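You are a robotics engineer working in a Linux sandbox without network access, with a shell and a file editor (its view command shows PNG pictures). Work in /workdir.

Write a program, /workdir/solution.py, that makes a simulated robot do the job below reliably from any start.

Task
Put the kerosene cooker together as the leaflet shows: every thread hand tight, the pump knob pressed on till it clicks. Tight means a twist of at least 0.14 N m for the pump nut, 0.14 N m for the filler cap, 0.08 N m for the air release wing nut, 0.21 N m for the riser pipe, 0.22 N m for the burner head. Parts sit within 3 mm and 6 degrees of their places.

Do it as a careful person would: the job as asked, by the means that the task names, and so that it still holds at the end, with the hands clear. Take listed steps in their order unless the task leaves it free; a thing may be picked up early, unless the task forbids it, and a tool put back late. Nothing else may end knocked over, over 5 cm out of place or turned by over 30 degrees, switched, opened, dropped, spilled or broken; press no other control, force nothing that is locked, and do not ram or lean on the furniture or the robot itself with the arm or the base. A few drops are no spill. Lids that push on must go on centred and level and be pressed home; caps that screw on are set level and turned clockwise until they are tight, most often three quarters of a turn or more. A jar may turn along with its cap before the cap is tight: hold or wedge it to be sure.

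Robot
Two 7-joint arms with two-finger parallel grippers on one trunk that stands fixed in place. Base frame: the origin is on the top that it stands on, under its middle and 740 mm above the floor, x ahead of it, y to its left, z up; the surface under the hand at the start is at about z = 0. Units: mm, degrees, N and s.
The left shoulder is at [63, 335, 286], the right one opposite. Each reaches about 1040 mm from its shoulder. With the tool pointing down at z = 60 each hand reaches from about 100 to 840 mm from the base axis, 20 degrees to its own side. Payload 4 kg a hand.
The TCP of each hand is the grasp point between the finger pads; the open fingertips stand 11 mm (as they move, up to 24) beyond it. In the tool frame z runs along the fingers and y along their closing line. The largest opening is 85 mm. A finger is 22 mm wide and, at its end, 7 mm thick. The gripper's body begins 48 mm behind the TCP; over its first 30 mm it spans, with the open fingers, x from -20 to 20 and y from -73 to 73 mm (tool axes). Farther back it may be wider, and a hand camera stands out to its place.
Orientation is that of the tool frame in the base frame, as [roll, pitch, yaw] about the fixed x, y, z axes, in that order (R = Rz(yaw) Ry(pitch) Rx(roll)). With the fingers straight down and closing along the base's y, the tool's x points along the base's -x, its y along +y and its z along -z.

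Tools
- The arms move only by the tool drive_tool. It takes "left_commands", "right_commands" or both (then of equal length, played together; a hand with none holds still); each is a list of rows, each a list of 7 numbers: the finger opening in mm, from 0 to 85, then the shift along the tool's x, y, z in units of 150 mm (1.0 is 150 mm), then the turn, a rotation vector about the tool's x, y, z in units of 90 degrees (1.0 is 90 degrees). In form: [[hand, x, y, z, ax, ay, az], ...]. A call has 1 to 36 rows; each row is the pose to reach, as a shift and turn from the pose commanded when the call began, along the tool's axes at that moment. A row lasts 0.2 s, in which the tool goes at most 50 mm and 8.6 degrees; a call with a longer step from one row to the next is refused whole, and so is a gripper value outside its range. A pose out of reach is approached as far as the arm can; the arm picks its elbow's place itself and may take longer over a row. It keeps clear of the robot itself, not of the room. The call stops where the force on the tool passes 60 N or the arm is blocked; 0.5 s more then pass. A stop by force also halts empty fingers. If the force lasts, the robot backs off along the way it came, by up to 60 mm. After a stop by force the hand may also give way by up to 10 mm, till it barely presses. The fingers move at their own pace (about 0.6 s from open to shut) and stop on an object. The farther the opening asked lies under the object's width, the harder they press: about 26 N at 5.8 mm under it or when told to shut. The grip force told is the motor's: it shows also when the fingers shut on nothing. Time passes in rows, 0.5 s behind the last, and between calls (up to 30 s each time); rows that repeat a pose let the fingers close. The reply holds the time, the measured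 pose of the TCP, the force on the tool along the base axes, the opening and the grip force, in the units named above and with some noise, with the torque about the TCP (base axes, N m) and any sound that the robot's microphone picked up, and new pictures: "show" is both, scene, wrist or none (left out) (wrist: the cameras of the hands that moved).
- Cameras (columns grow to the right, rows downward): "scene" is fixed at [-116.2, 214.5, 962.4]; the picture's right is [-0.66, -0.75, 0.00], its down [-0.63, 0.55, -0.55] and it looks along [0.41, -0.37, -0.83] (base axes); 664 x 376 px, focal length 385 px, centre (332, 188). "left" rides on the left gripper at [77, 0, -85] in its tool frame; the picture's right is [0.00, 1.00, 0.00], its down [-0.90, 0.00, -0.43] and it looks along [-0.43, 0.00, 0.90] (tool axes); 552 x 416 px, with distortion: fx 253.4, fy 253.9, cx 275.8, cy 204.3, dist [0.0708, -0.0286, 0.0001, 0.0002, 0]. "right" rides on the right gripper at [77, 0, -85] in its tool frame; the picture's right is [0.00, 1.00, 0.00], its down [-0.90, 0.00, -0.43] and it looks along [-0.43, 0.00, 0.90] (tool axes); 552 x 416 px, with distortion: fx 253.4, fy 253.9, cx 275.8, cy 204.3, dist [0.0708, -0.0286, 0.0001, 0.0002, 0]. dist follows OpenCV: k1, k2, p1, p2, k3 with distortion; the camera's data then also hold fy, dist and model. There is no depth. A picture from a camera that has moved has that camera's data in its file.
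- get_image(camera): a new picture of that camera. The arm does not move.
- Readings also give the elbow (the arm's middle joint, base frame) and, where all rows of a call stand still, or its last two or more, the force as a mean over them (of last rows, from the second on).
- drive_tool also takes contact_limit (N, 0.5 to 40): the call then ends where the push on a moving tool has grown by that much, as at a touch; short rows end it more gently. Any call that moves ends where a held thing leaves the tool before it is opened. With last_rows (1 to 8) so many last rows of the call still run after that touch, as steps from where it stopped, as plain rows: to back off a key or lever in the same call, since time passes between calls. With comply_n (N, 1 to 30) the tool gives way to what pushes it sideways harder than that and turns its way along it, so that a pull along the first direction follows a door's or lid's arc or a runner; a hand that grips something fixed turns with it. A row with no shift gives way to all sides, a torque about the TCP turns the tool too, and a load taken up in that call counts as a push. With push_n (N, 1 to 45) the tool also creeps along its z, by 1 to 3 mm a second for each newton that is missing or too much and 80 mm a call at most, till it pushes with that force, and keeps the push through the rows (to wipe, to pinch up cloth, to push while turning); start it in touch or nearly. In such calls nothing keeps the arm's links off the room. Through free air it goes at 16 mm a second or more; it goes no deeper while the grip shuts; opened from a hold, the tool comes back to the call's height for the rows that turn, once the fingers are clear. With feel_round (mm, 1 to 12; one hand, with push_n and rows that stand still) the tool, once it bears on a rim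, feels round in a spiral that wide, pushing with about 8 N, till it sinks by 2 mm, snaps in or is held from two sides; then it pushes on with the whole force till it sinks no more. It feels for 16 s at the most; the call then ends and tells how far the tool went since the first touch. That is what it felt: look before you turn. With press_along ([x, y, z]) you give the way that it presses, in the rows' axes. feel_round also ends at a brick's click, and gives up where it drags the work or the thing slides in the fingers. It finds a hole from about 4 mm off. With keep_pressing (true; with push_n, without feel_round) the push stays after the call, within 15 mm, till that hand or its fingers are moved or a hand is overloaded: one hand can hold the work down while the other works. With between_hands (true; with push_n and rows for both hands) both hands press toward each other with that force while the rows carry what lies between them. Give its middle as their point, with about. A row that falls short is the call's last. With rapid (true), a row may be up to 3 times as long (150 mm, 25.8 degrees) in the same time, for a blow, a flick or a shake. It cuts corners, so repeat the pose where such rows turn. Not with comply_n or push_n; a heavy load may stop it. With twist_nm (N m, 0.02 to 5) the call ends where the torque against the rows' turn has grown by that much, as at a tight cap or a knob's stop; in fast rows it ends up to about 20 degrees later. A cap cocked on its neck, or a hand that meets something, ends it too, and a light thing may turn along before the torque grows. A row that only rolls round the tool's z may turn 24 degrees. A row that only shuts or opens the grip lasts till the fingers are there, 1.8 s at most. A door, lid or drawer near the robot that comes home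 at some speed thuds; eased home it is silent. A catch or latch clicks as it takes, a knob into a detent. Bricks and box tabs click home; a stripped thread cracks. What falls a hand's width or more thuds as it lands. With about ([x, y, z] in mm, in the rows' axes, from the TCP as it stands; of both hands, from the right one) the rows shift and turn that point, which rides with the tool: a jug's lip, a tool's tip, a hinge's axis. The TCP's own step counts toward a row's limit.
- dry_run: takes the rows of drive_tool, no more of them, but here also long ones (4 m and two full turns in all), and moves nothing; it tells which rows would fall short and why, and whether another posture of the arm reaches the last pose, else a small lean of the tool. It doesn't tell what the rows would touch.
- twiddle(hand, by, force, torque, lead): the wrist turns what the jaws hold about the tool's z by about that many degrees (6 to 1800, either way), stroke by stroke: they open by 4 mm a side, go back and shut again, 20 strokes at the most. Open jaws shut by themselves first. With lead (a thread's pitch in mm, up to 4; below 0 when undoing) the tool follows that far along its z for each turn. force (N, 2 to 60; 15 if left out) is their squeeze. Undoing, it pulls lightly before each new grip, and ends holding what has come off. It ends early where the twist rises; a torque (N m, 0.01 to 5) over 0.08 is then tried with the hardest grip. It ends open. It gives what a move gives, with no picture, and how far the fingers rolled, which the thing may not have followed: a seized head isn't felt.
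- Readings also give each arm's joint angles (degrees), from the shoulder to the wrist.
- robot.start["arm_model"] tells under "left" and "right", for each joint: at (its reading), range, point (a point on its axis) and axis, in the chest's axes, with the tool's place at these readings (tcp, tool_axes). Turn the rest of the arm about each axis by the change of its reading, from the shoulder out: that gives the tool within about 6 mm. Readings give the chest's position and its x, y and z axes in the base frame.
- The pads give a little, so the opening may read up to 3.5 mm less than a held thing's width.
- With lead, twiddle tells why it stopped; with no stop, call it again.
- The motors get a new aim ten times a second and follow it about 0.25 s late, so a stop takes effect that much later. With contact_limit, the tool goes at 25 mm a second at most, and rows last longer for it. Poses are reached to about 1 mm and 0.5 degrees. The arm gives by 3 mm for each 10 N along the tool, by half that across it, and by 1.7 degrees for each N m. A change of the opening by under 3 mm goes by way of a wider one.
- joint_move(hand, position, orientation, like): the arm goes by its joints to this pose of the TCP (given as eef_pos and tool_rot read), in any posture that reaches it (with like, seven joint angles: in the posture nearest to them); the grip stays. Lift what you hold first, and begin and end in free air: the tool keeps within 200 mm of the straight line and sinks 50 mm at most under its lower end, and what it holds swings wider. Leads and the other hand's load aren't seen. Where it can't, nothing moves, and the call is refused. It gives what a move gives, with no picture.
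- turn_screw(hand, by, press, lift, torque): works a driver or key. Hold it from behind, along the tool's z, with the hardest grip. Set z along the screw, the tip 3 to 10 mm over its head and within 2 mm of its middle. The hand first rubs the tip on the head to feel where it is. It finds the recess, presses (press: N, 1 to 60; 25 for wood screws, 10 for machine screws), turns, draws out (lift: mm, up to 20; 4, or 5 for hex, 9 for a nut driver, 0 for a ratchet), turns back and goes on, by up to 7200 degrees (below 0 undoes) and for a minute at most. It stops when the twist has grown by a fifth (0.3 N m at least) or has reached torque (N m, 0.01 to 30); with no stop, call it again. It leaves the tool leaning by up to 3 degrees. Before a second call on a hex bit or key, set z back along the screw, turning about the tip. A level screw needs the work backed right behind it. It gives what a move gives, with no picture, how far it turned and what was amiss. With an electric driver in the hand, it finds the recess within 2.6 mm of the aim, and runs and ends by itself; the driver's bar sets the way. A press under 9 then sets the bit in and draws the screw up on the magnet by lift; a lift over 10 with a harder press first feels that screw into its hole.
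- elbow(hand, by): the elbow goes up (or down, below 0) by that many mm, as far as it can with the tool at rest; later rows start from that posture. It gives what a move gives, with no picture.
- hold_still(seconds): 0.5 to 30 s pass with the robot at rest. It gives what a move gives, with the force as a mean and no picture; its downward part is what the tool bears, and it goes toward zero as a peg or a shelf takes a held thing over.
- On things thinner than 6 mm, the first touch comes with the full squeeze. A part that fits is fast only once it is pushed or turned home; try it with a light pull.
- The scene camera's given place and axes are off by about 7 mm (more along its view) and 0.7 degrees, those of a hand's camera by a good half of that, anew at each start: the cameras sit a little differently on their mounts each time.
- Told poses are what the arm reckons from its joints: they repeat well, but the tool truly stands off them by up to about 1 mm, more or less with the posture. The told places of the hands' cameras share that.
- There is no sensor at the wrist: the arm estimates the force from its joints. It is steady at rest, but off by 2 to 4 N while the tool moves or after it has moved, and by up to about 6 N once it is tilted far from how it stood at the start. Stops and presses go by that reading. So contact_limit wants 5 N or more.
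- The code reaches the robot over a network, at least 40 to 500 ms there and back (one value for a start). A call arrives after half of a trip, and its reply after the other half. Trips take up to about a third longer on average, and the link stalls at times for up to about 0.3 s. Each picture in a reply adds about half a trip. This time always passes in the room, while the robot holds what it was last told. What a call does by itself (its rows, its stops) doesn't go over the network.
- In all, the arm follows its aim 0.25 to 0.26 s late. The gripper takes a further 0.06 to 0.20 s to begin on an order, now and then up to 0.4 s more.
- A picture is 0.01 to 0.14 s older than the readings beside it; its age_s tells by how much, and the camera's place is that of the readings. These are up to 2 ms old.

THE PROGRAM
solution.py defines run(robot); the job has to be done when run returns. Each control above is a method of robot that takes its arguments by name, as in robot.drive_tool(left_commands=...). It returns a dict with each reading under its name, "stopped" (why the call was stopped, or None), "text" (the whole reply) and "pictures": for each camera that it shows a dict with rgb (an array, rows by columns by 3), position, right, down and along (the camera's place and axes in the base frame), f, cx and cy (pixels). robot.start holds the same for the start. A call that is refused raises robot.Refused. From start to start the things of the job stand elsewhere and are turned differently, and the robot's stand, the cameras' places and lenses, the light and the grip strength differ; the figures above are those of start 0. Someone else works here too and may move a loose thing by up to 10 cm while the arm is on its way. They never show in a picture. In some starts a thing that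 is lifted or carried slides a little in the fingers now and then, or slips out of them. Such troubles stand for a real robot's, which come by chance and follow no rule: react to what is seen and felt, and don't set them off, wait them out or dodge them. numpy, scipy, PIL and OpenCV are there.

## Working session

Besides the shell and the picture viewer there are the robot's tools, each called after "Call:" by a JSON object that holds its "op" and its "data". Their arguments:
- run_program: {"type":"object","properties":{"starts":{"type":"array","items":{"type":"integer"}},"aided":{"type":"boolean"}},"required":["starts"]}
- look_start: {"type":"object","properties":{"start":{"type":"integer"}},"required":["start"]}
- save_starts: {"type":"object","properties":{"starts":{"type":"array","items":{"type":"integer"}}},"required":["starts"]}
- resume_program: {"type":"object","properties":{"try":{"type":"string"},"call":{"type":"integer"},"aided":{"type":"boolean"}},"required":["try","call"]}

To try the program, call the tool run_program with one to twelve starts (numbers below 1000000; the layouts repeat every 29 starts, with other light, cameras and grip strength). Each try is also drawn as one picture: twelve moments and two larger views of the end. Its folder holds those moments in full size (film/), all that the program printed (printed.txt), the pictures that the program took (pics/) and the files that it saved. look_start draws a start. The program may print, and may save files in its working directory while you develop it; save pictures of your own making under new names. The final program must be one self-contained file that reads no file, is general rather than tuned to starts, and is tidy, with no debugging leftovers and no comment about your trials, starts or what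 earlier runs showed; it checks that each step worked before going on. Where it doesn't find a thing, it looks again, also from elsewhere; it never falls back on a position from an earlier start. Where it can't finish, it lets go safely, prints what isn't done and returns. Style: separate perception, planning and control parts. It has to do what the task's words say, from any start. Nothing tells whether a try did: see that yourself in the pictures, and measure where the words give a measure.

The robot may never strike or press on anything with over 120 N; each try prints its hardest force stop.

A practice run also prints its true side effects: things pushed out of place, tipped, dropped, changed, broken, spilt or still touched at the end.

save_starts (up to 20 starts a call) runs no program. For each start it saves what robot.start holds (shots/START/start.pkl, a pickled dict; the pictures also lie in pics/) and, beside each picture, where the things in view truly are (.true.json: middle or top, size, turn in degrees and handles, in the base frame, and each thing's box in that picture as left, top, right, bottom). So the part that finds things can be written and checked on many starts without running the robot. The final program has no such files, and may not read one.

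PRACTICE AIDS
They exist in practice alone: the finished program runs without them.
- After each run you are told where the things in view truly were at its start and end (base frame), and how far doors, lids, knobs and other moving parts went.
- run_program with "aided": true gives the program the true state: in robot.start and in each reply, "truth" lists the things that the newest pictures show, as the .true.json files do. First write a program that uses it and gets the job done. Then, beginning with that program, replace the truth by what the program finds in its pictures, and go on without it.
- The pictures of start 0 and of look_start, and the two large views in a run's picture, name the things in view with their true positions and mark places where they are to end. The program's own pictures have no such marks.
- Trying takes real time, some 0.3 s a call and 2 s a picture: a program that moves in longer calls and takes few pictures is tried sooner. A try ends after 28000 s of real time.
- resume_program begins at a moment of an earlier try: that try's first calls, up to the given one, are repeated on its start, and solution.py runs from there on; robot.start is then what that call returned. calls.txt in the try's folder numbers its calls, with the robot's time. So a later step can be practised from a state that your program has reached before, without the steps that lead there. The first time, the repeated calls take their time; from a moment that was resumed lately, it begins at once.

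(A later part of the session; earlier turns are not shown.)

```bash
cd /workdir && grep -n "" runs/024_start76/log.txt | cut -c1-220 | sed -n 1,200p
```

```text
1:   0.0 #0 pid 17886 /workdir/runs/024_start76 01:11:31
2:  34.0 #18   went right [ 275.5 -136.   315. ] 2 tres 0.0 [ 35.  -2.  -7. 107.  -0.  75.   0.]
3:  38.2 #22 SETBACK the right arm has no free way None travel<view_from<explore<survey<run<run<<module><_
4:  40.6 #24 SETBACK the right arm has no free way None travel<view_from<explore<survey<run<run<<module><_
5:  42.6 #26 SETBACK the right arm has no free way None travel<view_from<explore<survey<run<run<<module><_
6:  44.6 #28 SETBACK the right arm has no free way None travel<view_from<explore<survey<run<run<<module><_
7:  46.7 #30 SETBACK the right arm has no free way None travel<view_from<explore<survey<run<run<<module><_
8:  48.7 #32 SETBACK the right arm has no free way None travel<view_from<explore<survey<run<run<<module><_
9:  50.6 #34 SETBACK the right arm has no free way None travel<view_from<explore<survey<run<run<<module><_
10:  57.6 #37   went right [222.2 -89.6 315. ] 1 tres 0.0 [ 42.  -2. -13. 107.  -0.  75.  81.]
11:  60.4 #40 SETBACK the right arm has no free way None travel<view_from<explore<survey<run<run<<module><_
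12:  62.7 #42 SETBACK the right arm has no free way None travel<view_from<explore<survey<run<run<<module><_
13:  64.9 #44 SETBACK the right arm has no free way None travel<view_from<explore<survey<run<run<<module><_
14:  67.0 #46 SETBACK the right arm has no free way None travel<view_from<explore<survey<run<run<<module><_
15:  69.0 #48 SETBACK the right arm has no free way None travel<view_from<explore<survey<run<run<<module><_
16:  71.2 #50 SETBACK the right arm has no free way None travel<view_from<explore<survey<run<run<<module><_
17:  73.2 #52 SETBACK the right arm has no free way None travel<view_from<explore<survey<run<run<<module><_
18:  75.3 #54 SETBACK the right arm has no free way None travel<view_from<explore<survey<run<run<<module><_
19:  77.8 #56 SETBACK the right arm has no free way None travel<view_from<explore<survey<run<run<<module><_
20:  79.7 #58 SETBACK the right arm has no free way None travel<view_from<explore<survey<run<run<<module><_
21:  87.0 #61   went right [ 349.8 -407.6  335. ] 1 tres 0.0 [  5.  -2.  20. 103.   0.  79.   0.]
22:  87.0 #61 SETBACK the left arm has no free way None travel<view_from<explore<survey<run<run<<module><_
23:  88.9 #63 SETBACK the right arm has no free way None travel<view_from<explore<survey<run<run<<module><_
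24:  91.0 #65 SETBACK the right arm has no free way None travel<view_from<explore<survey<run<run<<module><_
25:  93.2 #67 SETBACK the left arm has no free way None travel<view_from<explore<survey<run<run<<module><_
26:  95.1 #69 SETBACK the right arm has no free way None travel<view_from<explore<survey<run<run<<module><_
27:  97.3 #71 SETBACK the right arm has no free way None travel<view_from<explore<survey<run<run<<module><_
28:  99.7 #73 SETBACK the left arm has no free way None travel<view_from<explore<survey<run<run<<module><_
29: 104.7 #76   went right [ 395.5 -151.6  315. ] 1 tres 0.0 [26. 10. -2. 94.  0. 76.  0.]
30: 108.1 #79 SETBACK the right arm has no free way None travel<view_from<explore<survey<run<run<<module><_
31: 110.7 #81 SETBACK the right arm has no free way None travel<view_from<explore<survey<run<run<<module><_
32: 113.0 #83 SETBACK the right arm has no free way None travel<view_from<explore<survey<run<run<<module><_
33: 115.5 #85 SETBACK the right arm has no free way None travel<view_from<explore<survey<run<run<<module><_
34: 117.9 #87 SETBACK the right arm has no free way None travel<view_from<explore<survey<run<run<<module><_
35: 120.4 #89 SETBACK the right arm has no free way None travel<view_from<explore<survey<run<run<<module><_
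36: 122.9 #91 SETBACK the right arm has no free way None travel<view_from<explore<survey<run<run<<module><_
37: 125.3 #93 SETBACK the right arm has no free way None travel<view_from<explore<survey<run<run<<module><_
38: 127.7 #95 SETBACK the right arm has no free way None travel<view_from<explore<survey<run<run<<module><_
39: 129.9 #97 SETBACK the right arm has no free way None travel<view_from<explore<survey<run<run<<module><_
40: 132.4 #99 SETBACK the right arm has no free way None travel<view_from<explore<survey<run<run<<module><_
41: 135.1 #101 SETBACK the right arm has no free way None travel<view_from<explore<survey<run<run<<module><_
42: 140.3 #104   went right [ 465.7 -438.7  335. ] 1 tres 0.0 [-15.  15.   0.  83.  -0.  82.   0.]
43: 140.3 #104 SETBACK the left arm has no free way None travel<view_from<explore<survey<run<run<<module><_
44: 142.2 #106 SETBACK the right arm has no free way None travel<view_from<explore<survey<run<run<<module><_
45: 144.8 #108 SETBACK the left arm has no free way None travel<view_from<explore<survey<run<run<<module><_
46: 146.8 #110 SETBACK the right arm has no free way None travel<view_from<explore<survey<run<run<<module><_
47: 149.3 #112 SETBACK the left arm has no free way None travel<view_from<explore<survey<run<run<<module><_
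48: 151.4 #114 SETBACK the left arm has no free way None travel<view_from<explore<survey<run<run<<module><_
49: 153.3 #116 SETBACK the right arm has no free way None travel<view_from<explore<survey<run<run<<module><_
50: 155.9 #118 SETBACK the right arm has no free way None travel<view_from<explore<survey<run<run<<module><_
51: 158.4 #120 SETBACK the left arm has no free way None travel<view_from<explore<survey<run<run<<module><_
52: 160.4 #122 SETBACK the right arm has no free way None travel<view_from<explore<survey<run<run<<module><_
53: 163.1 #124 SETBACK the right arm has no free way None travel<view_from<explore<survey<run<run<<module><_
54: 165.3 #126 SETBACK the left arm has no free way None travel<view_from<explore<survey<run<run<<module><_
55: 167.2 #128 SETBACK the right arm has no free way None travel<view_from<explore<survey<run<run<<module><_
56: 169.7 #130 SETBACK the right arm has no free way None travel<view_from<explore<survey<run<run<<module><_
57: 172.1 #132 SETBACK the right arm has no free way None travel<view_from<explore<survey<run<run<<module><_
58: 174.6 #134 SETBACK the right arm has no free way None travel<view_from<explore<survey<run<run<<module><_
59: 181.0 #137   went left [603.4 194.5 315. ] 1 tres 0.0 [15. 36.  2. 55. -1. 90. 81.]
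60: 186.5 #140   went left [341.4 259.8 315. ] 1 tres 0.0 [ 13.  -2.  -1. 107.   0.  75.  80.]
61: 187.3 #141   large tank q0.48 n1380 [ 276.  -455.3   56.5] t0.0 3.0s
62: 198.9 #142   went right [ 554.5 -592.9  315. ] 1 tres 0.0 [-29.  36.  -2.  54.   1.  90. 149.]
63: 215.7 #144   went right [ 476.2 -704.7  315. ] 1 tres 0.0 [ -43.   36.   -1.   55.    0.   90. -150.]
64: 232.6 #146   went right [ 603.4 -465.5  315. ] 1 tres 0.0 [-16.  36.  -3.  55.   2.  89. 149.]
65: 235.6 #148   went right [ 476.2 -704.7  315. ] 1 tres 0.0 [-42.  36.   0.  55.  -0.  89. 150.]
66: 253.3 #151   went right [ 90.3 -41.6 315. ] 2 tres 0.0 [  66.   -2.  -18.  106.   -0.   75. -149.]
67: 259.1 #153   went left [480. 330. 335.] 1 tres 0.0 [ 1. 15.  2. 84. -0. 81.  1.]
68: 264.3 #155   went right [ 603.4 -465.5  315. ] 2 tres 0.0 [ -14.   36.    1.   55.   -1.   90. -150.]
69: 269.6 #157   went right [ 220.7 -771.7  315. ] 1 tres 0.0 [-70.  22.  -0.  77.   0.  81. -80.]
70: 283.0 #159   went right [  19.6 -617.2  315. ] 1 tres 0.0 [-99.  -2.  -0. 107.  -0.  75. 150.]
71: 290.0 #162   went right [ 530. -330.  315.] 2 tres 0.0 [-0. 22. -0. 77.  0. 80. 80.]
72: 290.9 #163   large rts board q0.69 n1289 [ 327.6 -729.6    4. ] t0.0 1.0s
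73: 290.9 #163   large od holder q0.57 n585 [ 177.  -155.1   20. ] t0.0 1.0s
74: 290.9 #163   rods ['p plunger q0.26 n128 [ 175.9 -259.7   46. ] t0.4', 'ooker leg q0.33 n286 [ 176.5 -208.7  105.5] t0.1', 'ooker leg q0.38 n298 [ 176.4 -156.6  105.5] t0.1', 'ooker leg q0.43 n318 [ 177.5 -102.7  105
75: 290.9 #163   large n support q0.53 n3131 [ 390.3 -179.8   11. ] t0.0 1.6s
76: 298.9 #164   went right [ 284.9 -460.5  175. ] 1 tres 0.0 [-26.   5.   5. 130.  -0.  45. 120.]
77: 306.7 #166   went right [ 284.9 -460.5  175. ] 1 tres 0.0 [-24.   5.   7. 130.  -1.  45.   2.]
78: 314.6 #168   went right [ 284.9 -460.5  175. ] 1 tres 0.0 [ -28.    5.    3.  130.    0.   45. -120.]
79: 315.4 #169   large rts board q0.64 n1212 [ 327.4 -729.7    4. ] t0.0 1.3s
80: 315.4 #169   large od holder q0.57 n585 [ 177.  -155.3   20. ] t0.0 1.3s
81: 315.4 #169   rods ['p plunger q0.26 n128 [ 175.9 -259.7   46. ] t0.4', 'ooker leg q0.33 n286 [ 176.6 -208.8  105.5] t0.1', 'ooker leg q0.38 n298 [ 176.5 -156.6  105.5] t0.2', 'ooker leg q0.43 n318 [ 177.5 -102.6  105
82: 315.4 #169   large n support q0.54 n3004 [ 390.2 -179.8   11. ] t0.0 2.9s
83: 315.4 #169   small 46.5s 
84:      pump knob q0.67 n197 [ 125.  -587.3   12.5] t0.0 
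85:      urner cap q0.66 n231 [ 286.4 -678.9   22.6] t0.0 
86:      pump nut q0.65 n184 [ 429.7 -839.2   15.5] t0.0 
87:      iser pipe q0.63 n411 [ 449.8 -396.8   31.5] t0.0 
88:      iller cap q0.62 n242 [ 116.1 -495.6    8.5] t0.0 
89:      ming dish q0.60 n438 [ 300.5 -897.7    6.3] t0.0 
90:      re washer q0.55 n183 [ 215.9 -641.6   17.5] t0.0 
91:       wing nut q0.48 n182 [ 465.1 -538.6   14. ] t0.0 
92:      rner head q0.46 n603 [ 152.1 -841.9   19.2] t72.7 
93:      urner cap q0.39 n150 [ 430.3 -707.    18.5] t0.0
94: 347.6 #170   went right [ 465.1 -538.6  130. ] 1 tres 0.0 [ -27.   31.    0.  100.   -1.   49. -119.]
95: 348.4 #171   find_again v23  wing nut q0.52 n79 [ 464.7 -538.1   14. ] t0.0 moved [-0.4  0.6 -0. ]  0.3s
96: 348.4 #171   scrutiny  wing nut q0.48 n182 [ 465.1 -538.6   14. ] t0.0 ->  wing nut q0.52 n79 [ 464.7 -538.1   14. ] t0.0 1 
97: 352.0 #172   went right [ 152.1 -841.9  130. ] 1 tres 0.0 [ -78.   38.    3.   86.   -2.   55. -118.]
98: 352.9 #173   find_again v24 rner head q0.38 n309 [ 152.1 -841.7   18. ] t71.5 moved [ 0.1  0.2 -1.2]  1.1s
99: 360.9 #174   went right [ 152.1 -841.9  130. ] 1 tres 0.0 [-79.  38.   1.  86.  -1.  56.   0.]
100: 361.8 #175   find_again v25 rner head q0.39 n613 [ 151.6 -841.3   19.1] t71.6 moved [-0.5  0.6 -0.1]  2.0s
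101: 370.7 #176   went right [ 152.1 -841.9  130. ] 1 tres 0.0 [-81.  38.  -1.  86.   1.  56. 119.]
102: 371.5 #177   find_again v26 rner head q0.42 n824 [ 151.6 -841.4   18.9] t72.4 moved [-0.4  0.5 -0.3]  3.0s
103: 371.5 #177   scrutiny rner head q0.46 n603 [ 152.1 -841.9   19.2] t72.7 -> rner head q0.42 n824 [ 151.6 -841.4   18.9] t72.4 3 
104: 377.2 #178   went right [ 430.3 -707.   130. ] 1 tres 0.0 [-46.  39.  -2.  84.   1.  56. 119.]
105: 378.0 #179   find_again v27 urner cap q0.28 n76 [ 430.3 -707.    18.4] t0.0 moved [ 0.  -0.1 -0.1]  0.5s
106: 385.5 #180   went right [ 430.3 -707.   130. ] 1 tres 0.0 [-45.  39.   1.  84.  -1.  57.   1.]
107: 386.4 #181   find_again v28 urner cap q0.30 n152 [ 430.4 -706.6   18.5] t0.0 moved [ 0.1  0.4 -0. ]  1.0s
108: 394.3 #182   went right [ 430.3 -707.   130. ] 1 tres 0.0 [ -44.   39.    4.   84.   -2.   57. -118.]
109: 395.1 #183   find_again v29 urner cap q0.34 n228 [ 430.6 -706.6   18.6] t0.0 moved [0.3 0.4 0.1]  1.5s
110: 395.1 #183   scrutiny urner cap q0.39 n150 [ 430.3 -707.    18.5] t0.0 -> urner cap q0.34 n228 [ 430.6 -706.6   18.6] t0.0 3 
111: 395.1 #183 == fibre washer cpu 106 mem 349 01:21:43
112: 395.1 #183   plan ('R', np.float64(2.7), 'lean 0', None) 0.6s
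113: 407.4 #184   went right [ 215.9 -641.6  157.7] 1 tres 0.0 [-63.  17.   0. 117.   0.  45.  64.]
114: 409.7 #186   find_again v30 re washer q0.55 n73 [ 215.9 -641.8   17.5] t0.0 moved [-0.  -0.2 -0. ]  0.1s
115: 409.7 #186   followed re washer q0.55 n73 [ 215.9 -641.8   17.5] t0.0 1
116: 412.0 #188   find_again v31 re washer q0.59 n176 [ 216.2 -641.9   17.5] t0.0 moved [ 0.3 -0.1  0. ]  0.1s
117: 412.0 #188   followed re washer q0.59 n176 [ 216.2 -641.9   17.5] t0.0 2
118: 414.9 #189   probe 10 False left 0.7 part  [-0.8, 0.8, 2.9]
119: 418.1 #191   lifted 24.8 24.2 [ 0.4  0.  21.3]
120: 424.6 #193   went right [ 275.4 -455.2  140.3] 2 tres 0.0 [-30.   8.   0. 135.   0.  37.  -2.]
121: 425.4 #194   find_in_hand v32 q0.51 n102 d[-0. -0. -0.] r[ 0. -0. -0.] at [ 275.8 -455.7  120.9]  0.3s
122: 425.4 #194   find_cooker v32 q0.54 n569 d[ 0.2 -0.1  0.1] at [ 276.  -455.5    0.1] -31.9  0.1s
123: 427.9 #196   find_in_hand v33 q0.47 n102 d[-0.1 -0.  -0.1] r[ 0. -0. -0.] at [ 276.2 -455.4  102.8]  0.2s
124: 427.9 #196   find_cooker v33 q0.54 n575 d[-0.  -0.1  0. ] at [ 275.9 -455.6    0.1] -31.9  0.1s
125: 431.1 #198   probe 6 True left 7.5 part [ 275.5 -455.1   88.1] [0.4, 0.4, 3.6]
126: 434.3 #201   find_cooker v34 q0.54 n565 d[ 0.1  0.2 -0.1] at [ 276.  -455.4    0.1] -31.9  0.1s
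127: 434.3 #201   find_on_cooker v34 re washer q0.31 n92 [ 275.7 -455.6   87.9] t0.1 d[-0.3 -0.2  0.3]  0.1s
128: 435.5 #202   went right [ 284.7 -460.7  159. ] 1 tres 0.0 [-30.   7.   0. 131.  -0.  42.   1.]
129: 437.7 #204   find_cooker v35 q0.50 n669 d[-0.3 -0.1 -0.1] at [ 275.8 -455.5   -0. ] -31.8  0.1s
130: 437.7 #204   find_on_cooker v35 re washer q0.36 n180 [ 275.8 -454.9   88.5] t0.3 d[0.  0.6 1. ]  0.1s
131: 445.0 #205   went right [ 284.7 -460.7  159. ] 1 tres 0.0 [ -30.    7.    0.  132.    0.   41. -120.]
132: 445.8 #206   find_cooker v36 q0.55 n677 d[-0.2  0.1  0. ] at [ 275.6 -455.4   -0. ] -31.8  0.1s
133: 445.8 #206   find_on_cooker v36 re washer q0.50 n270 [ 275.5 -454.7   88.1] t0.4 d[-0.   0.6  0.6]  0.2s
134: 445.8 #206 == pump plunger cpu 110 mem 350 01:22:45
135: 445.8 #206   plan ('R', np.float64(3.8), 'lean 35', None) 2.5s
136: 455.2 #207   went right [ 241.6 -298.6  188.6] 1 tres 0.0 [-10.  19.  -0. 121. -12.  73. -13.]
137: 457.5 #209   find_again v37 p plunger q0.20 n47 [ 176.1 -259.4   46. ] t0.5 moved [ 0.3  0.2 -0. ]  0.1s
138: 457.5 #209   followed None None
139: 457.5 #209 SETBACK it isn't where it was seen [ 175.9 -259.7   46. ] confirm<take
140: 457.5 #209 SEARCH pump plunger [ 175.9 -259.7   46. ]
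141: 460.8 #210   went right [ 282.3 -195.1  210. ] 1 tres 0.0 [ 24.   1.  -7. 125.   0.  54.  -0.]
142: 470.0 #213   went right [ 282.3 -195.1  210. ] 1 tres 0.0 [  25.    1.   -6.  125.   -0.   54. -119.]
143: 470.8 #214   large od holder q0.55 n569 [ 177.1 -155.5   20. ] t0.0 0.5s
144: 470.8 #214   rods ['ooker leg q0.33 n133 [ 176.3 -207.9  105.5] t0.3', 'ooker leg q0.38 n298 [ 176.5 -156.6  105.5] t0.2', 'ooker leg q0.30 n88 [ 177.  -104.1  105.5] t0.2', 'ooker leg q0.49 n402 [176.9 -50.8 105.5]
145: 470.8 #214   stray p plunger q0.19 n188 [ 195.  -209.8   80. ] t0.0 2.3s
146: 481.9 #216   went right [  60. -750.  335.] 2 tres 0.0 [-91.  15.  -1.  83.   0.  82.   0.]
147: 490.3 #217   went left [ 251.5 -196.2  315. ] 1 tres 0.0 [  71.   36.    3.   54.   -2.   90. -149.]
148: 495.7 #219   went left [ 251.5 -196.2  315. ] 1 tres 0.0 [ 70.  36.  -0.  55.   0.  89. -80.]
149: 509.1 #221   went left [ 109.1 -137.4  315. ] 1 tres 0.0 [ 84.  22.  -0.  77.   0.  81. 150.]
150: 512.0 #223   went left [ 251.5 -196.2  315. ] 1 tres 0.0 [ 69.  36.  -3.  54.   2.  90. 149.]
151: 517.3 #225   went left [ 251.5 -196.2  315. ] 1 tres 0.0 [71. 36.  2. 55. -2. 90. 81.]
152: 518.1 #226   large od holder q0.60 n1185 [ 176.7 -154.7   20. ] t0.0 0.7s
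153: 518.1 #226   rods ['p plunger q0.39 n163 [ 176. -259.   46.] t0.7', 'ooker leg q0.47 n441 [ 176.1 -206.4  105.4] t0.4', 'ooker leg q0.51 n413 [ 176.6 -154.6  105.5] t0.0', 'ooker leg q0.51 n418 [ 176.5 -102.5  105.5
154: 518.1 #226   stray p plunger q0.34 n164 [ 221.9 -589.1   13. ] t93.0 4.7s
155: 529.5 #227   went left [357.  33. 335.] 1 tres 0.0 [45. 15.  0. 84. -0. 81.  0.]
156: 532.6 #228   went right [ 221.9 -589.1  130. ] 1 tres 0.0 [-58.  16.   0. 127.  -0.  37.   0.]
157: 533.4 #229   find_again v45 p plunger q0.16 n116 [ 221.4 -598.7   13. ] t93.0 moved [-0.5 -9.5 -0. ]  0.1s
158: 540.5 #230   went right [ 221.9 -589.1  130. ] 1 tres 0.0 [-59.  16.  -0. 127.   0.  37. 120.]
159: 541.4 #231   stray p plunger q0.15 n223 [ 221.6 -593.6   13.9] t93.0 1.1s
160: 541.4 #231   find_again v46 p plunger q0.16 n224 [ 223.9 -594.5   13. ] t93.0 moved [ 1.9 -5.4  0. ]  1.2s
161: 541.4 #231   scrutiny p plunger q0.34 n164 [ 221.9 -589.1   13. ] t93.0 -> None None 
162: 541.4 #231   plan ('L', np.float64(5.3), 'lean 35', None) 2.9s
163: 552.5 #232   went left [ 251.5 -257.4  189. ] 1 tres 0.0 [ 56.  63.  -4.  33. -26. 101. 117.]
164: 554.7 #234   find_again v47 p plunger q0.53 n44 [ 176.3 -258.7   46. ] t0.4 moved [ 0.3  0.4 -0. ]  0.1s
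165: 554.7 #234   followed p plunger q0.53 n44 [ 176.3 -258.7   46. ] t0.4 1
166: 557.0 #236   find_again v48 p plunger q0.64 n96 [ 176.8 -259.    46. ] t0.2 moved [ 0.5 -0.3  0. ]  0.1s
167: 557.0 #236   followed p plunger q0.64 n96 [ 176.8 -259.    46. ] t0.2 2
168: 559.6 #237   probe 10 False left 0.7 part  [-1.3, -0.7, 0.2]
169: 563.9 #239   lifted 5.9 22.0 [-41.6  -0.   73.2]
170: 570.9 #240   went right [  60. -750.  335.] 1 tres 0.0 [-90.  15.   0.  84.  -0.  81.   1.]
171: 579.2 #243   went left [ 319.6 -476.1  221.8] 3 tres 0.0 [71. 58. -1. 38. -4. 49.  8.]
172: 580.0 #244   find_in_hand v49 q0.79 n10 d[ 0. -0.  0.] r[0. 0. 0.] at [ 321.2 -483.4  178.3]  0.2s
173: 580.0 #244   find_cooker v49 q0.65 n163 d[-0.6  0.5  0. ] at [ 274.9 -454.8    0. ] -31.8  0.1s
174: 582.5 #246   find_in_hand v50 q0.73 n12 d[ 0. -0.  0.] r[0. 0. 0.] at [ 321.1 -483.5  159.5]  0.2s
175: 582.5 #246   find_cooker v50 q0.61 n173 d[ 0.2 -0.1 -0. ] at [ 275.1 -454.9   -0. ] -31.8  0.1s
176: 588.7 #248   probe 6 False left 5.5 part [ 321.7 -483.6   77.4] [4.2, 1.8, 4.6]
177: 596.8 #251   probe 6 True left 5.3 part [ 320.9 -482.4   77.5] [4.4, -1.2, 0.9]
178: 600.3 #254   find_cooker v51 q0.65 n273 d[0.7 0.  0. ] at [ 275.8 -454.8    0. ] -31.9  0.1s
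179: 600.3 #254   find_on_cooker v51 p plunger q0.28 n88 [ 321.3 -483.6  118.1] t0.4 d[-0.6 -0.1  0. ]  0.1s
180: 603.6 #255   went left [357.  33. 335.] 1 tres 0.0 [44. 15. -1. 84.  0. 81.  0.]
181: 607.1 #256   went right [ 321.  -483.3  228. ] 1 tres 0.0 [-33.   5.  -3. 117.   0.  58.  -0.]
182: 607.9 #257   find_cooker v52 q0.51 n583 d[-0.5 -0.2 -0. ] at [ 275.3 -455.1    0. ] -32.0  0.1s
183: 607.9 #257   find_on_cooker v52 p plunger q0.24 n158 [ 320.9 -483.7  118.1] t0.4 d[ 0.  -0.   0.1]  0.1s
184: 615.2 #258   went right [ 321.  -483.3  228. ] 1 tres 0.0 [-34.   5.  -3. 117.   0.  58. 120.]
185: 616.0 #259   find_cooker v53 q0.50 n591 d[ 0.3 -0.4 -0. ] at [ 275.6 -455.4   -0. ] -31.7  0.1s
186: 616.0 #259   find_on_cooker v53 p plunger q0.24 n235 [ 321.1 -483.8  118. ] t0.0 d[-0.4 -0.   0.1]  0.2s
187: 629.3 #260   went right [ 321.  -483.3  228. ] 1 tres 0.0 [ -28.    5.    2.  117.   -0.   58. -119.]
188: 630.1 #261   find_cooker v54 q0.60 n592 d[0.2 0.1 0. ] at [ 275.8 -455.3    0. ] -31.8  0.1s
189: 630.1 #261   find_on_cooker v54 p plunger q0.23 n306 [ 321.1 -483.8  118.3] t0.1 d[-0.4 -0.1  0.2]  0.2s
190: 630.1 #261 SETBACK it doesn't sit in its place [ 321.1 -483.8  118.3] mount
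191: 630.1 #261 SEARCH pump plunger [ 321.1 -483.8  118.3]
192: 631.9 #262   went right [ 321.1 -483.8  210. ] 1 tres 0.0 [ -28.    7.    3.  119.   -0.   54. -119.]
193: 639.7 #264   went right [ 321.1 -483.8  210. ] 1 tres 0.0 [-32.   6.  -2. 119.   0.  54.  -0.]
194: 640.5 #265   large od holder q0.51 n73 [ 176.3 -154.7   20. ] t0.0 0.3s
195: 640.5 #265   rods ['ooker leg q0.47 n441 [ 176.1 -206.4  105.4] t0.4', 'ooker leg q0.51 n413 [ 176.6 -154.6  105.5] t0.0', 'ooker leg q0.51 n418 [ 176.5 -102.5  105.5] t0.1', 'ooker leg q0.43 n294 [176.1 -50.9 105.5
196: 640.5 #265   stray p plunger q0.22 n161 [ 374.5 -592.4   13.9] t93.0 2.4s
197: 652.0 #266   went right [ 316.1 -466.1  315. ] 1 tres 0.0 [ -25.   -2.    3.  107.    0.   75. -150.]
198: 665.4 #268   went right [ 316.1 -466.1  315. ] 1 tres 0.0 [-18.  -2.  10. 107.   0.  75.  79.]
199: 675.2 #270   went right [ 316.1 -466.1  315. ] 1 tres 0.0 [-21.  -2.   7. 107.   0.  75. -80.]
200: 681.0 #272   went right [ 316.1 -466.1  315. ] 1 tres 0.0 [-19.  -2.   9. 107.   0.  75.  -0.]
```

```bash
cd /workdir && wc src/* && cat src/n_job.py
```

```text
   119    375   3338 src/a_head.py
   148    993   7582 src/b_shapes.py
    42    232   1586 src/c_hand.py
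   171   1212   8669 src/c_kinds.py
   216   1371  11088 src/d_view.py
    27    181   1448 src/e_calib.py
   490   3624  28422 src/e_find.py
    46    353   2791 src/f_kin.py
    95    551   5408 src/g_room.py
   147   1092   7944 src/i_route.py
    37    268   2305 src/j_survey.py
   210   1740  13037 src/k_grasp.py
   141    636   6395 src/l_arm.py
   261   1409  13110 src/m_bench.py
   366   1936  18286 src/n_job.py
  2516  15973 131409 total


# =============================================================================
# Control: putting the cooker together
# =============================================================================

SQUEEZE = 8.0           # how far under a part's width the fingers are told to shut
FIRM_TWIST = 0.3        # N m: more than any thread needs, and less than turns the tank along
PECKS = (0, 1.8, -1.8, 3.6, -3.6)   # where along the pads to try a part that lands on a rim
ATTEMPTS = 10


class Job:
    def __init__(self, robot):
        self.bench = Bench(robot)
        self.planner = Planner(self.bench.room, [arm.linkage for arm in self.bench.arms])
        self.arm, self.goal = self.bench.arms[0], self.bench.arms[0].aim    # the arm that worked last, and where it was sent

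    def carry_out(self, step):
        """Fetch the part for a step and mount it; after a setback, find it again and start over."""
        lost, staged, self.planner.shunned = None, False, []
        for _ in range(ATTEMPTS):
            try:
                self.put_back(self.arm)
                thing, lost = self.locate(step, lost), None
                if not step.needs_force and self.is_seated(thing, step):
                    return self.bench.count_as_fitted(thing)
                plan = self.take(thing, step, staged)
                if plan.spot is None:
                    return self.mount(self.arm, step)
                self.set_down(self.arm, plan.spot)
                staged = True
            except Setback as setback:
                print(f"{step.kind.name}: {setback}")
                self.planner.shunned.append((self.arm.linkage, self.goal))
                lost, staged = lost if setback.spot is None else setback.spot, False
        raise Impasse(f"the {step.kind.name} could not be mounted")

    def approach(self, arm, pose):
        self.arm, self.goal = arm, pose
        self.bench.travel(arm, pose)

    def locate(self, step, lost):
        """Find the part for a step; one that was lost at a spot over its seat may have dropped onto that."""
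        if lost is None:
            return self.bench.likeliest_loose(step.kind) or self.bench.search(step.kind)
        if max(flat_distance(point, self.seat_of(step)[:3, 3]) for point in (lost, self.arm.aim[:3, 3])) < 50 + step.kind.radius:
            self.back_off(self.arm, step.kind.holds[0].width + SEAT_GAP)
            seen = self.inspect_seat(self.arm, step)
            if seen.quality > LIKELY or credible(seen) and not step.thread:
                self.bench.room.add(seen)
                return seen
        return self.bench.search(step.kind, lost)

    def plan(self, thing, step, staged):
        """How to take a part; one that was set down for a better grip shouldn't be set down the same way again."""
        for most_tilt in [tilt_of(thing.pose) - 45] * staged + [tilt_of(thing.pose) + 10]:
            plan = self.planner.choose(thing, step, self.bench.tank.pose, most_tilt, self.arm.linkage)
            if plan:
                return plan
        self.bench.room.remove(thing)
        raise Setback("there is no way to take it", thing.middle)

    def take(self, thing, step, staged):
        """Close in on a part, looking at it on the way, and lift it; tell the plan."""
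        for allowed in (6, 6, 9, 12):
            plan = self.plan(thing, step, staged)
            arm, part = self.bench.arm_of(plan.linkage), plan.part
            self.approach(arm, self.planner.stand_off(arm.linkage, part @ plan.grip.pose).pose)
            arm.grip(plan.grip.hold.width + PICK_GAP)
            for nearer in (False, True):
                if nearer:
                    arm.glide(part @ plan.grip.pose @ shift(z=-45))
                thing = self.bench.confirm(arm, thing)
                part = turned_like(thing.kind, thing.pose, plan.part)
                if pose_gap(part, plan.part, thing.kind.radius) > allowed:
                    break
            else:
                self.lift(arm, thing, part, plan.grip)
                return plan
        raise Setback("the pictures of it don't agree")

    def lift(self, arm, thing, part, grip):
        tool, opening = part @ grip.pose, arm.opening
        arrived = not arm.probe(tool, 10, pace=5) or pose_gap(arm.pose, tool, 0) < 2
        if arrived and lies_flat(thing, self.bench.room.things):
            arm.probe(shift(z=-7) @ tool, 5, pace=1)
            arm.glide(shift(z=0.5) @ arm.aim)
        if arrived:
            arm.grip(grip.hold.width - SQUEEZE)
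        if not arrived or not arm.holds(grip.hold) or arm.width > grip.hold.width + 2.5:
            arm.grip(opening)
            arm.glide(tool @ shift(z=-60))
            self.bench.replace(thing, None)
            raise Setback("the fingers didn't close on it" if arrived else "the hand met something on the way to it", thing.middle)
        held = inverse(arm.pose) @ part
        arm.load = Load(thing.kind, grip, shift(*(held - inverse(grip.pose))[:3, 3] * [1, 0, 1]) @ inverse(grip.pose), part)
        self.bench.room.remove(thing)
        arm.glide((raised(arm.linkage, tool, self.planner.lift_needed(thing.kind, part)) or self.planner.stand_off(arm.linkage, tool)).pose, 20)

    def check_hold(self, arm):
        """Look at the part in a hand, which may have slid; tell the view."""
        view = arm.look().mask_fingers()
        seen = find_in_hand(view, arm.load.kind, arm.load.held, self.bench.room.things)
        if seen.quality > DOUBTFUL:
            arm.load.held = seen.pose
        return view

    def back_off(self, arm, opening):
        """Let go, and draw the hand back."""
        arm.load = None
        if arm.opening < opening:
            arm.grip(opening)
        if posture(arm.linkage, arm.aim @ shift(z=-45)):
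            arm.glide(arm.aim @ shift(z=-45), 15)

    def lower(self, arm, height, give, offsets=(0,)):
        """Lower the held part until it rests within `give` of a height, trying it at some offsets along the pads."""
        start, aside = arm.aim, unit(np.cross(arm.aim[:3, 1], Z))

        def excess():
            return (arm.pose @ arm.load.held)[2, 3] - height

        for offset in offsets:
            if offset:
                arm.glide(shift(z=start[2, 3] - arm.aim[2, 3]) @ arm.aim, 8)
                arm.glide(shift(*offset * aside) @ start)
            if arm.probe(shift(z=-excess() - 6) @ arm.aim, 6) and excess() <= give:
                return True
        return False

    def set_down(self, arm, spot):
        """Stand the held part on the table, or a rod in its hole."""
        load, in_hole = arm.load, arm.load.kind in RODS and tilt_of(spot) < 30
        self.approach(arm, shift(z=45) @ spot @ inverse(load.held))
        self.check_hold(arm)
        arm.glide(shift(z=38 if in_hole else 8) @ spot @ inverse(load.held))
        self.lower(arm, spot[2, 3], 15, PECKS if in_hole else (0,))
        self.bench.room.add(Thing(load.kind, spot))
        self.back_off(arm, load.grip.hold.width + SEAT_GAP)

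    def put_back(self, arm):
        """Return what a failed attempt has left in a hand, turning the hand as it was when it took it."""
        load = arm.load
        if load:
            spot = pose_of(load.origin[:3, 3], (load.origin @ load.grip.pose @ load.held)[:3, :3])
            lowest = [carry(pose, load.kind.hull)[:, 2].min() for pose in (load.origin, spot)]
            self.set_down(arm, shift(z=lowest[0] - lowest[1]) @ spot)

    def mount(self, arm, step):
        opening = arm.load.grip.hold.width + SEAT_GAP
        spin, sweep = self.insert(arm, step)
        screwing = step.thread and Screwing(arm, step, spin, sweep)
        if screwing:
            self.screw_home(screwing)
        elif step.needs_force:
            self.click_home(arm)
        self.back_off(arm, opening)
        seen = self.inspect_seat(arm, step)
        seated = self.is_seated(seen, step)
        if screwing and seen.quality > LIKELY and not seated:
            self.return_to(screwing, seen)
            screwing.undo()
        if not step.needs_force and not (credible(seen) and seated):
            raise Setback("it doesn't sit in its place", seen.middle)
        self.bench.count_as_fitted(seen if seen.quality > LIKELY and seated else Thing(step.kind, self.seat_of(step) @ turn(Z, spin)))

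    def screw_home(self, screwing):
        """Tighten a part; where the fingers lose it and it stays on its thread, take hold of it there again."""
        seen = None
        for _ in range(4):
            try:
                if seen:
                    self.return_to(screwing, seen)
                    screwing.take_hold(screwing.angle)
                return screwing.tighten()
            except Setback:
                if screwing.is_off:
                    raise
                self.back_off(screwing.arm, screwing.opening)
                seen = self.inspect_seat(screwing.arm, screwing.step)
                if seen.quality < DOUBTFUL:
                    raise
        raise Impasse(f"the {screwing.step.kind.name} can't be screwed home")

    def return_to(self, screwing, seen):
        """Put the open fingers around a part that is on its thread."""
        arm, tool = screwing.arm, screwing.rejoin(self.seat_of(screwing.step), seen.pose)
        self.approach(arm, tool @ shift(z=-45))
        arm.grip(screwing.opening)
        if arm.probe(tool, 10, pace=5):
            raise Setback("the hand met something on the way to it", seen.middle)

    def align(self, arm, step):
        """Bring the held part to just above what it goes onto; tell its turn there and the sweep of a stroke."""
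        load, tank = arm.load, self.bench.tank

        def tool(height):
            return tank.pose @ shift(*step.at, step.entry + height) @ turn(Z, spin) @ inverse(load.held)

        for _ in range(4):
            slid = pose_gap(inverse(load.held), load.grip.pose, 30) > 3
            cost, spin, sweep = self.planner.seating(arm.linkage, Grip(load.grip.hold, inverse(load.held), 1) if slid else load.grip, step, tank.pose)
            if cost == math.inf:
                raise Setback("this grip can't seat it")
            self.approach(arm, tool(HOVER))
            for height, lower, allowed in ((HOVER, 7, 6), (7, 2.5, 2.5)):
                view = self.check_hold(arm)
                self.bench.sight_cooker(view, [(load.kind.solids, view.tool @ load.held)])
                if pose_gap(arm.aim, tool(height), 20) > allowed:
                    break
                arm.glide(tool(lower), 8)
            else:
                return spin, sweep
        raise Setback("it can't be lined up")

    def insert(self, arm, step):
        """Lower the held part until it rests on its seat or thread; tell its turn and the sweep of a stroke."""
        for by_feel in (False, False, True, True):
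            spin, sweep = self.align(arm, step)
            start = arm.aim
            if self.lower(arm, step.seat, step.give, (0,) if by_feel else PECKS):
                return spin, sweep
            if by_feel:
                arm.feel_round()
                if self.lower(arm, step.seat, step.give):
                    return spin, sweep
            arm.glide(shift(z=start[2, 3] - arm.aim[2, 3] + 10) @ arm.aim, 8)
        raise Setback("it doesn't go on")

    def click_home(self, arm):
        for force in (18, 30):
            arm.probe(shift(z=-16) @ arm.aim, force)
            if any("snap" in sound for sound in arm.sounds[-4:]):
                return
        arm.glide(shift(z=30) @ arm.aim, 8)
        raise Setback("it doesn't click")

    def seat_of(self, step):
        return self.bench.tank.pose @ step.place

    def is_seated(self, thing, step):
        return np.linalg.norm((thing.pose - self.seat_of(step))[:3, 3]) < 2.5 and tilt_of(thing.pose) < 5

    def inspect_seat(self, arm, step):
        """The part as it sits on the cooker; while there is doubt, look at it from other sides too."""
        room, views = self.bench.room, []
        seen = expected = Thing(step.kind, self.seat_of(step), 0.0)
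        at_hand = [arm.look().mask_fingers()] if flat_distance(arm.aim[:3, 3], expected.middle) < 130 else []
        room.add(expected)
        try:
            for view in itertools.chain(at_hand, self.bench.views_around(expected.middle, step.seat + step.kind.height + 70)):
                views.append(view)
                self.bench.sight_cooker(view, [expected.body])
                seen = find_on_cooker(views, step.kind, self.seat_of(step), room.apart_from(expected))
                if seen.quality > LIKELY and self.is_seated(seen, step):
                    break
        finally:
            room.remove(expected)
        return seen

    def stand_clear(self):
        """Put down what a hand still holds, and take both hands away from the work."""
        for arm in self.bench.arms:
            try:
                self.put_back(arm)
                if self.bench.tank:
                    self.bench.make_way(arm, beads([self.bench.tank.middle, self.bench.tank.middle + 500 * Z]))
            except Setback as setback:
                print(f"while standing clear: {setback}")


class Screwing:
    """Turns a part that rests on its thread, stroke by stroke."""

    def __init__(self, arm, step, spin, sweep):
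        self.arm, self.step, self.load, self.hold = arm, step, arm.load, arm.load.grip.hold
        self.first, self.last, self.angle, self.turned = spin, spin - sweep, spin, 0.0
        self.frame = shift(*(arm.aim @ arm.load.held)[:3, 3]) @ turn(Z, heading((arm.aim @ arm.load.held)[:3, 0]) - spin)
        self.grip, self.opening = inverse(arm.load.held), turning_width(step.kind, self.hold) + SEAT_GAP
        self.needed, self.is_off = 360 * step.thread.travel / step.thread.pitch, False

    def sunk(self, turned):
        return shift(z=-np.clip(turned, 0, self.needed) * self.step.thread.pitch / 360) @ self.frame

    def stroke(self, end, limit=FIRM_TWIST):
        """Turn the part until an angle or a twist is reached, and let go of it; tell whether it resisted."""
        arm, turned = self.arm, self.turned + self.angle - end
        poses = arc(shift(z=-0.5) @ self.sunk(turned), self.grip, self.angle, end, gently=turned > self.needed - 120)
        stopped = arm.drive(poses + poses[-1:], twist_nm=limit)
        if stopped:
            middle = (self.angle + end) / 2
            end = middle + heading((inverse(self.frame @ turn(Z, middle)) @ arm.aim @ inverse(self.grip))[:3, 0])
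        self.turned, self.angle, twist = self.turned + self.angle - end, end, arm.twist
        arm.load = None
        arm.grip(self.opening)
        return stopped or twist - arm.twist > limit

    def take_hold(self, start):
        """Turn the open hand back to an angle, or as far as a flat part allows, and close it again."""
        arm, period = self.arm, self.step.kind.period
        if not self.hold.is_round:
            start = self.angle + period * int((start - self.angle) / period + 0.03 * np.sign(start - self.angle))
        self.grip, self.frame[2, 3] = self.load.grip.pose, self.step.seat + self.step.thread.travel
        poses = arc(self.sunk(self.turned), self.grip, self.angle, start)
        stopped = arm.drive(straight_line(arm.aim, poses[0], 10) + poses[1:], self.hold.width - SQUEEZE)
        self.angle, self.load.held = start, inverse(self.grip)
        if stopped or not arm.holds(self.hold):
            raise Setback("the fingers lost it between two strokes", self.frame[:3, 3])
        arm.load = self.load

    def tighten(self):
        """Go on until the part resists at the end of its thread.

        A round part may lag behind the pads, and a twist may be felt where there is none, so it has to resist twice."""
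        stops, resisted = [], False
        lag, early, proofs = (90, 12, 2) if self.hold.is_round else (-1, 1, 1)
        while self.turned < self.needed + 720:
            overdue = self.turned > self.needed + lag
            sweep = 15 if overdue and not self.hold.is_round else 40 if resisted else 360
            resisted = self.stroke(max(self.last, self.angle - sweep), self.step.thread.tight + 0.06 if overdue else FIRM_TWIST)
            if resisted:
                stops.append(self.turned)
            is_stuck = len(stops) > 2 and stops[-1] - stops[-3] < 25
            if is_stuck or sum(stop > self.needed - early for stop in stops) == proofs:
                return None if self.turned > 0.6 * self.needed else self.undo()
            self.take_hold(self.first)
        self.pull("the thread didn't catch")

    def rejoin(self, seat, part):
        """Go by the poses at which the seat and the part on it are seen now; tell that of the tool for taking hold."""
        behind = self.first - heading(seat[:3, :3].T @ part[:3, 0])
        self.frame, self.grip = shift(z=self.step.thread.travel) @ seat, self.load.grip.pose
        self.angle = self.first if self.hold.is_round else self.first - behind % self.step.kind.period
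        return self.sunk(self.turned) @ turn(Z, self.angle) @ self.grip

    def pull(self, complaint):
        """Pull lightly at the part: it is a setback if it comes off; if it stays, let go of it."""
        arm, start = self.arm, self.arm.aim
        if not arm.probe(shift(z=self.step.entry + 10 - (start @ self.load.held)[2, 3]) @ start, 7):
            self.is_off = True
            raise Setback(complaint)
        arm.load = None
        arm.drive([start], self.opening)

    def undo(self):
        """Unscrew a part that has jammed, and lift it off."""
        self.turned = min(self.turned, self.needed)
        for _ in range(2 + int((self.turned + 100) / (self.first - self.last))):
            self.take_hold(self.last)
            self.stroke(self.first, 2 * FIRM_TWIST)
        self.take_hold(self.angle)
        self.pull("it jammed on the thread")
        raise Impasse(f"the {self.step.kind.name} neither goes home nor comes off")


def run(robot):
    job, steps = Job(robot), list(STEPS)
    try:
        job.bench.survey()
        while steps:
            job.carry_out(steps[0])
            print(f"{steps.pop(0).kind.name}: done")
    except (Setback, Impasse) as trouble:
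        print(f"Stopped: {trouble}. Not done: {', '.join(step.kind.name for step in steps)}.")
    job.stand_clear()
```

```bash
cd /workdir && cat src/m_bench.py
```

```text
# =============================================================================
# Control: getting about, and keeping track of where things are
# =============================================================================

class Bench:
    """Both arms in their room."""

    AHEAD = np.array([400.0, 0.0, 0.0])     # where the search for the work begins

    def __init__(self, robot):
        self.arms = [Arm(robot, side) for side in ("left", "right")]
        self.room = Room([arm.linkage.foot for arm in self.arms])
        self.cameras, self.tank = [], None
        self.fitted = {}    # the parts on the cooker, each with its pose on the tank
        self.mirages = []   # accounts of parts that a near look didn't bear out
        self.doubts = []    # accounts that it neither bore out nor refuted

    def arm_of(self, linkage):
        return next(arm for arm in self.arms if arm.linkage is linkage)

    def partner(self, arm):
        return next(other for other in self.arms if other is not arm)

    def route(self, arm, goal):
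        return plan_route(self.room, arm.linkage, arm.posture, goal, arm.opening, arm.cargo, self.partner(arm).outline)

    def park(self, arm, goals):
        """Bring an arm to the first of some postures to which it has a safe way."""
        for goal in goals[:6]:
            route = self.route(arm, goal)
            if not route.blocked and route.trespass < 10:
                return arm.follow(route)

    def make_way(self, arm, busy):
        """Move an arm aside if that brings it clearly farther from some points."""
        def crowding(joints):
            return np.sum(np.maximum(0, 1 - cdist(skeleton(arm.linkage, joints)[0][14:], busy).min(1) / 330) ** 2)

        arm.lift_elbow()
        wanted = 0.7 * crowding(arm.joints) - 0.1
        goals = [goal for goal in parkings(self.room, arm.linkage, self.partner(arm).linkage) if crowding(goal.joints) < wanted]
        self.park(arm, sorted(goals, key=lambda goal: crowding(goal.joints) + abs(goal.joints[0] - arm.joints[0]) / 300))

    def travel(self, arm, pose, daring=True):
        """Bring a tool to a pose, with the other arm out of the way; only a daring move may graze what no picture showed."""
        goal, partner = posture(arm.linkage, pose), self.partner(arm)
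        if goal is None:
            raise Setback(f"the {arm.side} arm can't reach the place")
        arm.lift_elbow()
        way = np.linspace(arm.joints, goal.joints, 5)
        self.make_way(partner, np.concatenate([skeleton(arm.linkage, joints)[0][14:] for joints in way]))
        route = self.route(arm, goal)
        if route.blocked and daring:
            self.park(partner, parkings(self.room, partner.linkage, arm.linkage))
            route = self.route(arm, goal)
        if route.blocked or route.trespass > 10 and not daring:
            raise Setback(f"the {arm.side} arm has no free way")
        arm.follow(route)

    def look(self, arm):
        view = arm.look().mask_fingers()
        self.room.carve(view)
        self.room.refresh()
        return view

    def view_from(self, arm, pose):
        """A picture from a pose, or None if the hand can't get there safely."""
        goal = posture(arm.linkage, pose)
        if goal is None or not is_free(self.room, arm.linkage, goal, self.partner(arm).linkage):
            return None
        try:
            self.travel(arm, pose, daring=False)
            if arm.opening < 85:
                arm.grip(85)
            return self.look(arm)
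        except Setback:
            return None

    def explore(self, coverage, middle, radius, count, thorough=False):
        """Take up to so many pictures of the table around a point, each from where it adds most."""
        views = []
        for _ in range(count):
            for linkage, pose in coverage.ranked(middle, radius, thorough):
                view = self.view_from(self.arm_of(linkage), pose)
                if view:
                    coverage.add(view, linkage)
                    views.append(view)
                    break
            else:
                break
        return views

    def first_views(self, arm):
        """Look around on the spot, and learn from the pictures how the camera sits and how it sees the table."""
        roll, views = turn(Z, -60 * np.sign(arm.joints[6] * arm.linkage.signs[6])), []
        for opening in (85, 45, 12):
            arm.drive(straight_line(arm.aim, arm.aim @ roll, 1) if views else [], opening)
            views.append(arm.look())
        calibrate_on_pads(views)
        arm.lens.learn_table([view.mask_fingers() for view in views])
        for view in views:
            self.room.carve(view)
        self.room.refresh()
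        self.cameras.append((arm.linkage, views[0]))
        return views

    def views_around(self, point, height, arms=None):
        """Pictures of a point from up to three sides, each taken only when it is asked for."""
        def effort(arm):
            return abs(flat_distance(arm.linkage.foot, point) - 450) + 0.4 * flat_distance(arm.aim[:3, 3], point)

        sides = []
        for arm, rise in itertools.product(arms or sorted(self.arms, key=effort), (0, 90)):
            out = (point - arm.linkage.foot) * [1, 1, 0]
            stand = arm.linkage.foot + unit(out) * np.clip(np.linalg.norm(out), 260, 640) + (height + rise) * Z
            rolls = sorted((-120, 0, 120), key=lambda roll: abs(roll + arm.joints[6] * arm.linkage.signs[6]))
            for side in heading(out) + np.array(rolls) if flat_distance(stand, point) < 130 else ():
                view = all(abs(wrapped(side - other)) > 65 for other in sides) and self.view_from(arm, hand_down(stand, side))
                if view:
                    sides.append(side)
                    yield view

    def tank_views(self, arm):
        """Look at the tank from all around, and correct the camera's mount by it."""
        views = list(self.views_around(self.tank.middle, 175, [arm]))
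        if len(views) > 1:
            self.tank.pose = calibrate_on_tank(views, self.tank.pose, self.room.apart_from(self.tank))
        return views

    def survey(self):
        """Find the tank and everything that belongs to it."""
        views = [view for arm in self.arms for view in self.first_views(arm)]
        coverage = Coverage(self.room, self.cameras, views)
        for radius in (450, 600, 800):
            views += self.explore(coverage, self.AHEAD, radius, 5)
            self.tank = find_large(views, Chart(views, self.AHEAD, radius + 150, 5.0), TANK, [])
            if self.tank and self.tank.quality > LIKELY:
                break
        else:
            raise Impasse("the tank is nowhere to be seen")
        self.room.add(self.tank)
        views += self.explore(coverage, self.tank.middle, 600, 12)
        self.list_large(views, (BOARD, RACK, PAN_SUPPORT), self.tank.middle, 750)
        for arm in self.arms:
            views += self.tank_views(arm)
        self.list_large(views, (BOARD, RACK, PAN_SUPPORT), self.tank.middle, 750)
        self.list_small(views, SMALL_PARTS, self.tank.middle, 630)
        for thing in sorted(self.loose(*SMALL_PARTS), key=lambda thing: -thing.quality):
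            self.settle(views, thing.kind, self.tank.middle, 630)

    def loose(self, *kinds):
        return [thing for thing in self.room.things if thing.kind in kinds and thing not in self.fitted]

    def list_large(self, views, kinds, middle, radius):
        """Find some large things anew around a point, and the rods with their holder."""
        chart = Chart(views, middle, radius, 5.0)
        for kind in kinds:
            stale = self.loose(kind) + [rod for rod in self.loose(*RODS) if kind is RACK and in_rack(rod, self.room.things)]
            scenery = [thing for thing in self.room.things if thing not in stale]
            found = find_large(views, chart, kind, scenery, [thing.pose for thing in self.loose(kind)])
            if found and found.quality > np.clip(0.8 * max((thing.quality for thing in stale), default=0), DOUBTFUL, LIKELY):
                self.room.remove(*stale)
                self.room.add(found, *(find_rods(views, found, scenery + [found], stale) if kind is RACK else ()))

    def list_small(self, views, kinds, middle, radius):
        """Find some small parts anew around a point."""
        self.room.remove(*self.loose(*kinds))
        for thing in find_small(views, Chart(views, middle, radius), kinds, self.room.things, self.room.open_ground(), self.mirages):
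            self.room.add(thing, *stand_under(thing, self.room.things))

    def likeliest_loose(self, kind):
        return max(self.loose(kind), key=lambda thing: thing.quality, default=None)

    def replace(self, thing, seen):
        """Put a new account of a part in the place of the old; without one, the old was a mirage."""
        self.room.remove(thing)
        if seen:
            self.room.add(seen, *stand_under(seen, self.room.things))
        else:
            self.mirages.append(thing)
        return seen

    def scrutinise(self, thing, least=FAIR):
        """Look at a doubtful part from near by; tell it if it proves real."""
        views, seen = (), thing
        for view in self.views_around(thing.middle, max(130, thing.points[:, 2].max() + 50)):
            views += (view,)
            seen = find_again(views, thing, self.room.apart_from(thing))
            if seen.quality > SURE and seen.is_level or len(views) > 1 and not 0.2 < seen.quality < SURE:
                break
        seen = Thing(seen.kind, seen.pose, seen.quality, seen.edges, views)
        if least - 0.07 < seen.quality <= least:
            self.doubts.append(seen)
        return self.replace(thing, seen if seen.quality > least else None)

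    def settle(self, views, kind, middle, radius):
        """The small part that was listed from some pictures; if a near look refutes it, the next best takes its place."""
        for _ in range(3):
            thing = self.likeliest_loose(kind)
            if not thing or thing.quality > SURE and thing.is_level or self.scrutinise(thing):
                return self.likeliest_loose(kind)
            self.list_small(views, [kind], middle, radius)
        return None

    def recognise(self, views, kind, middle, radius):
        """The part of a kind that pictures around a point show, or None."""
        if kind in SMALL_PARTS:
            self.list_small(views, [kind], middle, radius)
            return self.settle(views, kind, middle, radius)
        self.list_large(views, [RACK if kind in RODS else kind], middle, radius + RACK.radius)
        stray = kind in RODS and find_stray_rod(views, kind, middle, radius + kind.radius, self.room.things)
        if stray and credible(stray) and not in_rack(stray, self.room.things):
            self.room.add(stray)
            stray = self.scrutinise(stray, SURE - 0.05)
            if stray:
                return stray
        found = self.likeliest_loose(kind)
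        return found if found and credible(found) and flat_distance(found.middle, middle) < radius + kind.radius else None

    def search(self, kind, spot=None):
        """Look for a part around the spot where it was lost, if there is one, and then all over the table.

        Only where all that shows nothing does a doubtful sighting count."""
        coverage, views, stages = Coverage(self.room, self.cameras, []), [], [(self.tank.middle, 650, 12), (self.tank.middle, 800, 8)]
        if spot is not None:
            views, stages = list(itertools.islice(self.views_around(spot, 210), 2)), [(spot, 150, 0), (spot, 330, 5), *stages]
        for middle, radius, count in stages:
            views += self.explore(coverage, middle, radius, count, thorough=True)
            found = views and self.recognise(views, kind, middle, radius)
            if found:
                return found
        found = likeliest(thing for thing in self.doubts if thing.kind is kind)
        if not found:
            raise Impasse(f"the {kind.name} is nowhere to be seen")
        self.doubts.remove(found)
        self.room.add(found)
        return found

    def confirm(self, arm, thing):
        """The part as it shows from a hand that is closing in on it."""
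        seen = self.replace(thing, follow_up(self.look(arm), thing, self.room.apart_from(thing)))
        if not seen:
            raise Setback("it isn't where it was seen", thing.middle)
        return seen

    def count_as_fitted(self, thing):
        self.fitted[thing] = inverse(self.tank.pose) @ thing.pose
        self.room.remove(thing)
        self.room.add(thing)

    def sight_cooker(self, view, in_front):
        """Bring the pose of the tank and of all that is on it up to date."""
        found = find_cooker(view, self.tank.pose, [(thing.kind, place) for thing, place in self.fitted.items()], in_front)
        if found.quality < DOUBTFUL:
            raise Setback("the cooker can't be made out")
        self.tank.pose = found.pose
        for thing, place in self.fitted.items():
            thing.pose = found.pose @ place
        self.room.refresh()
```

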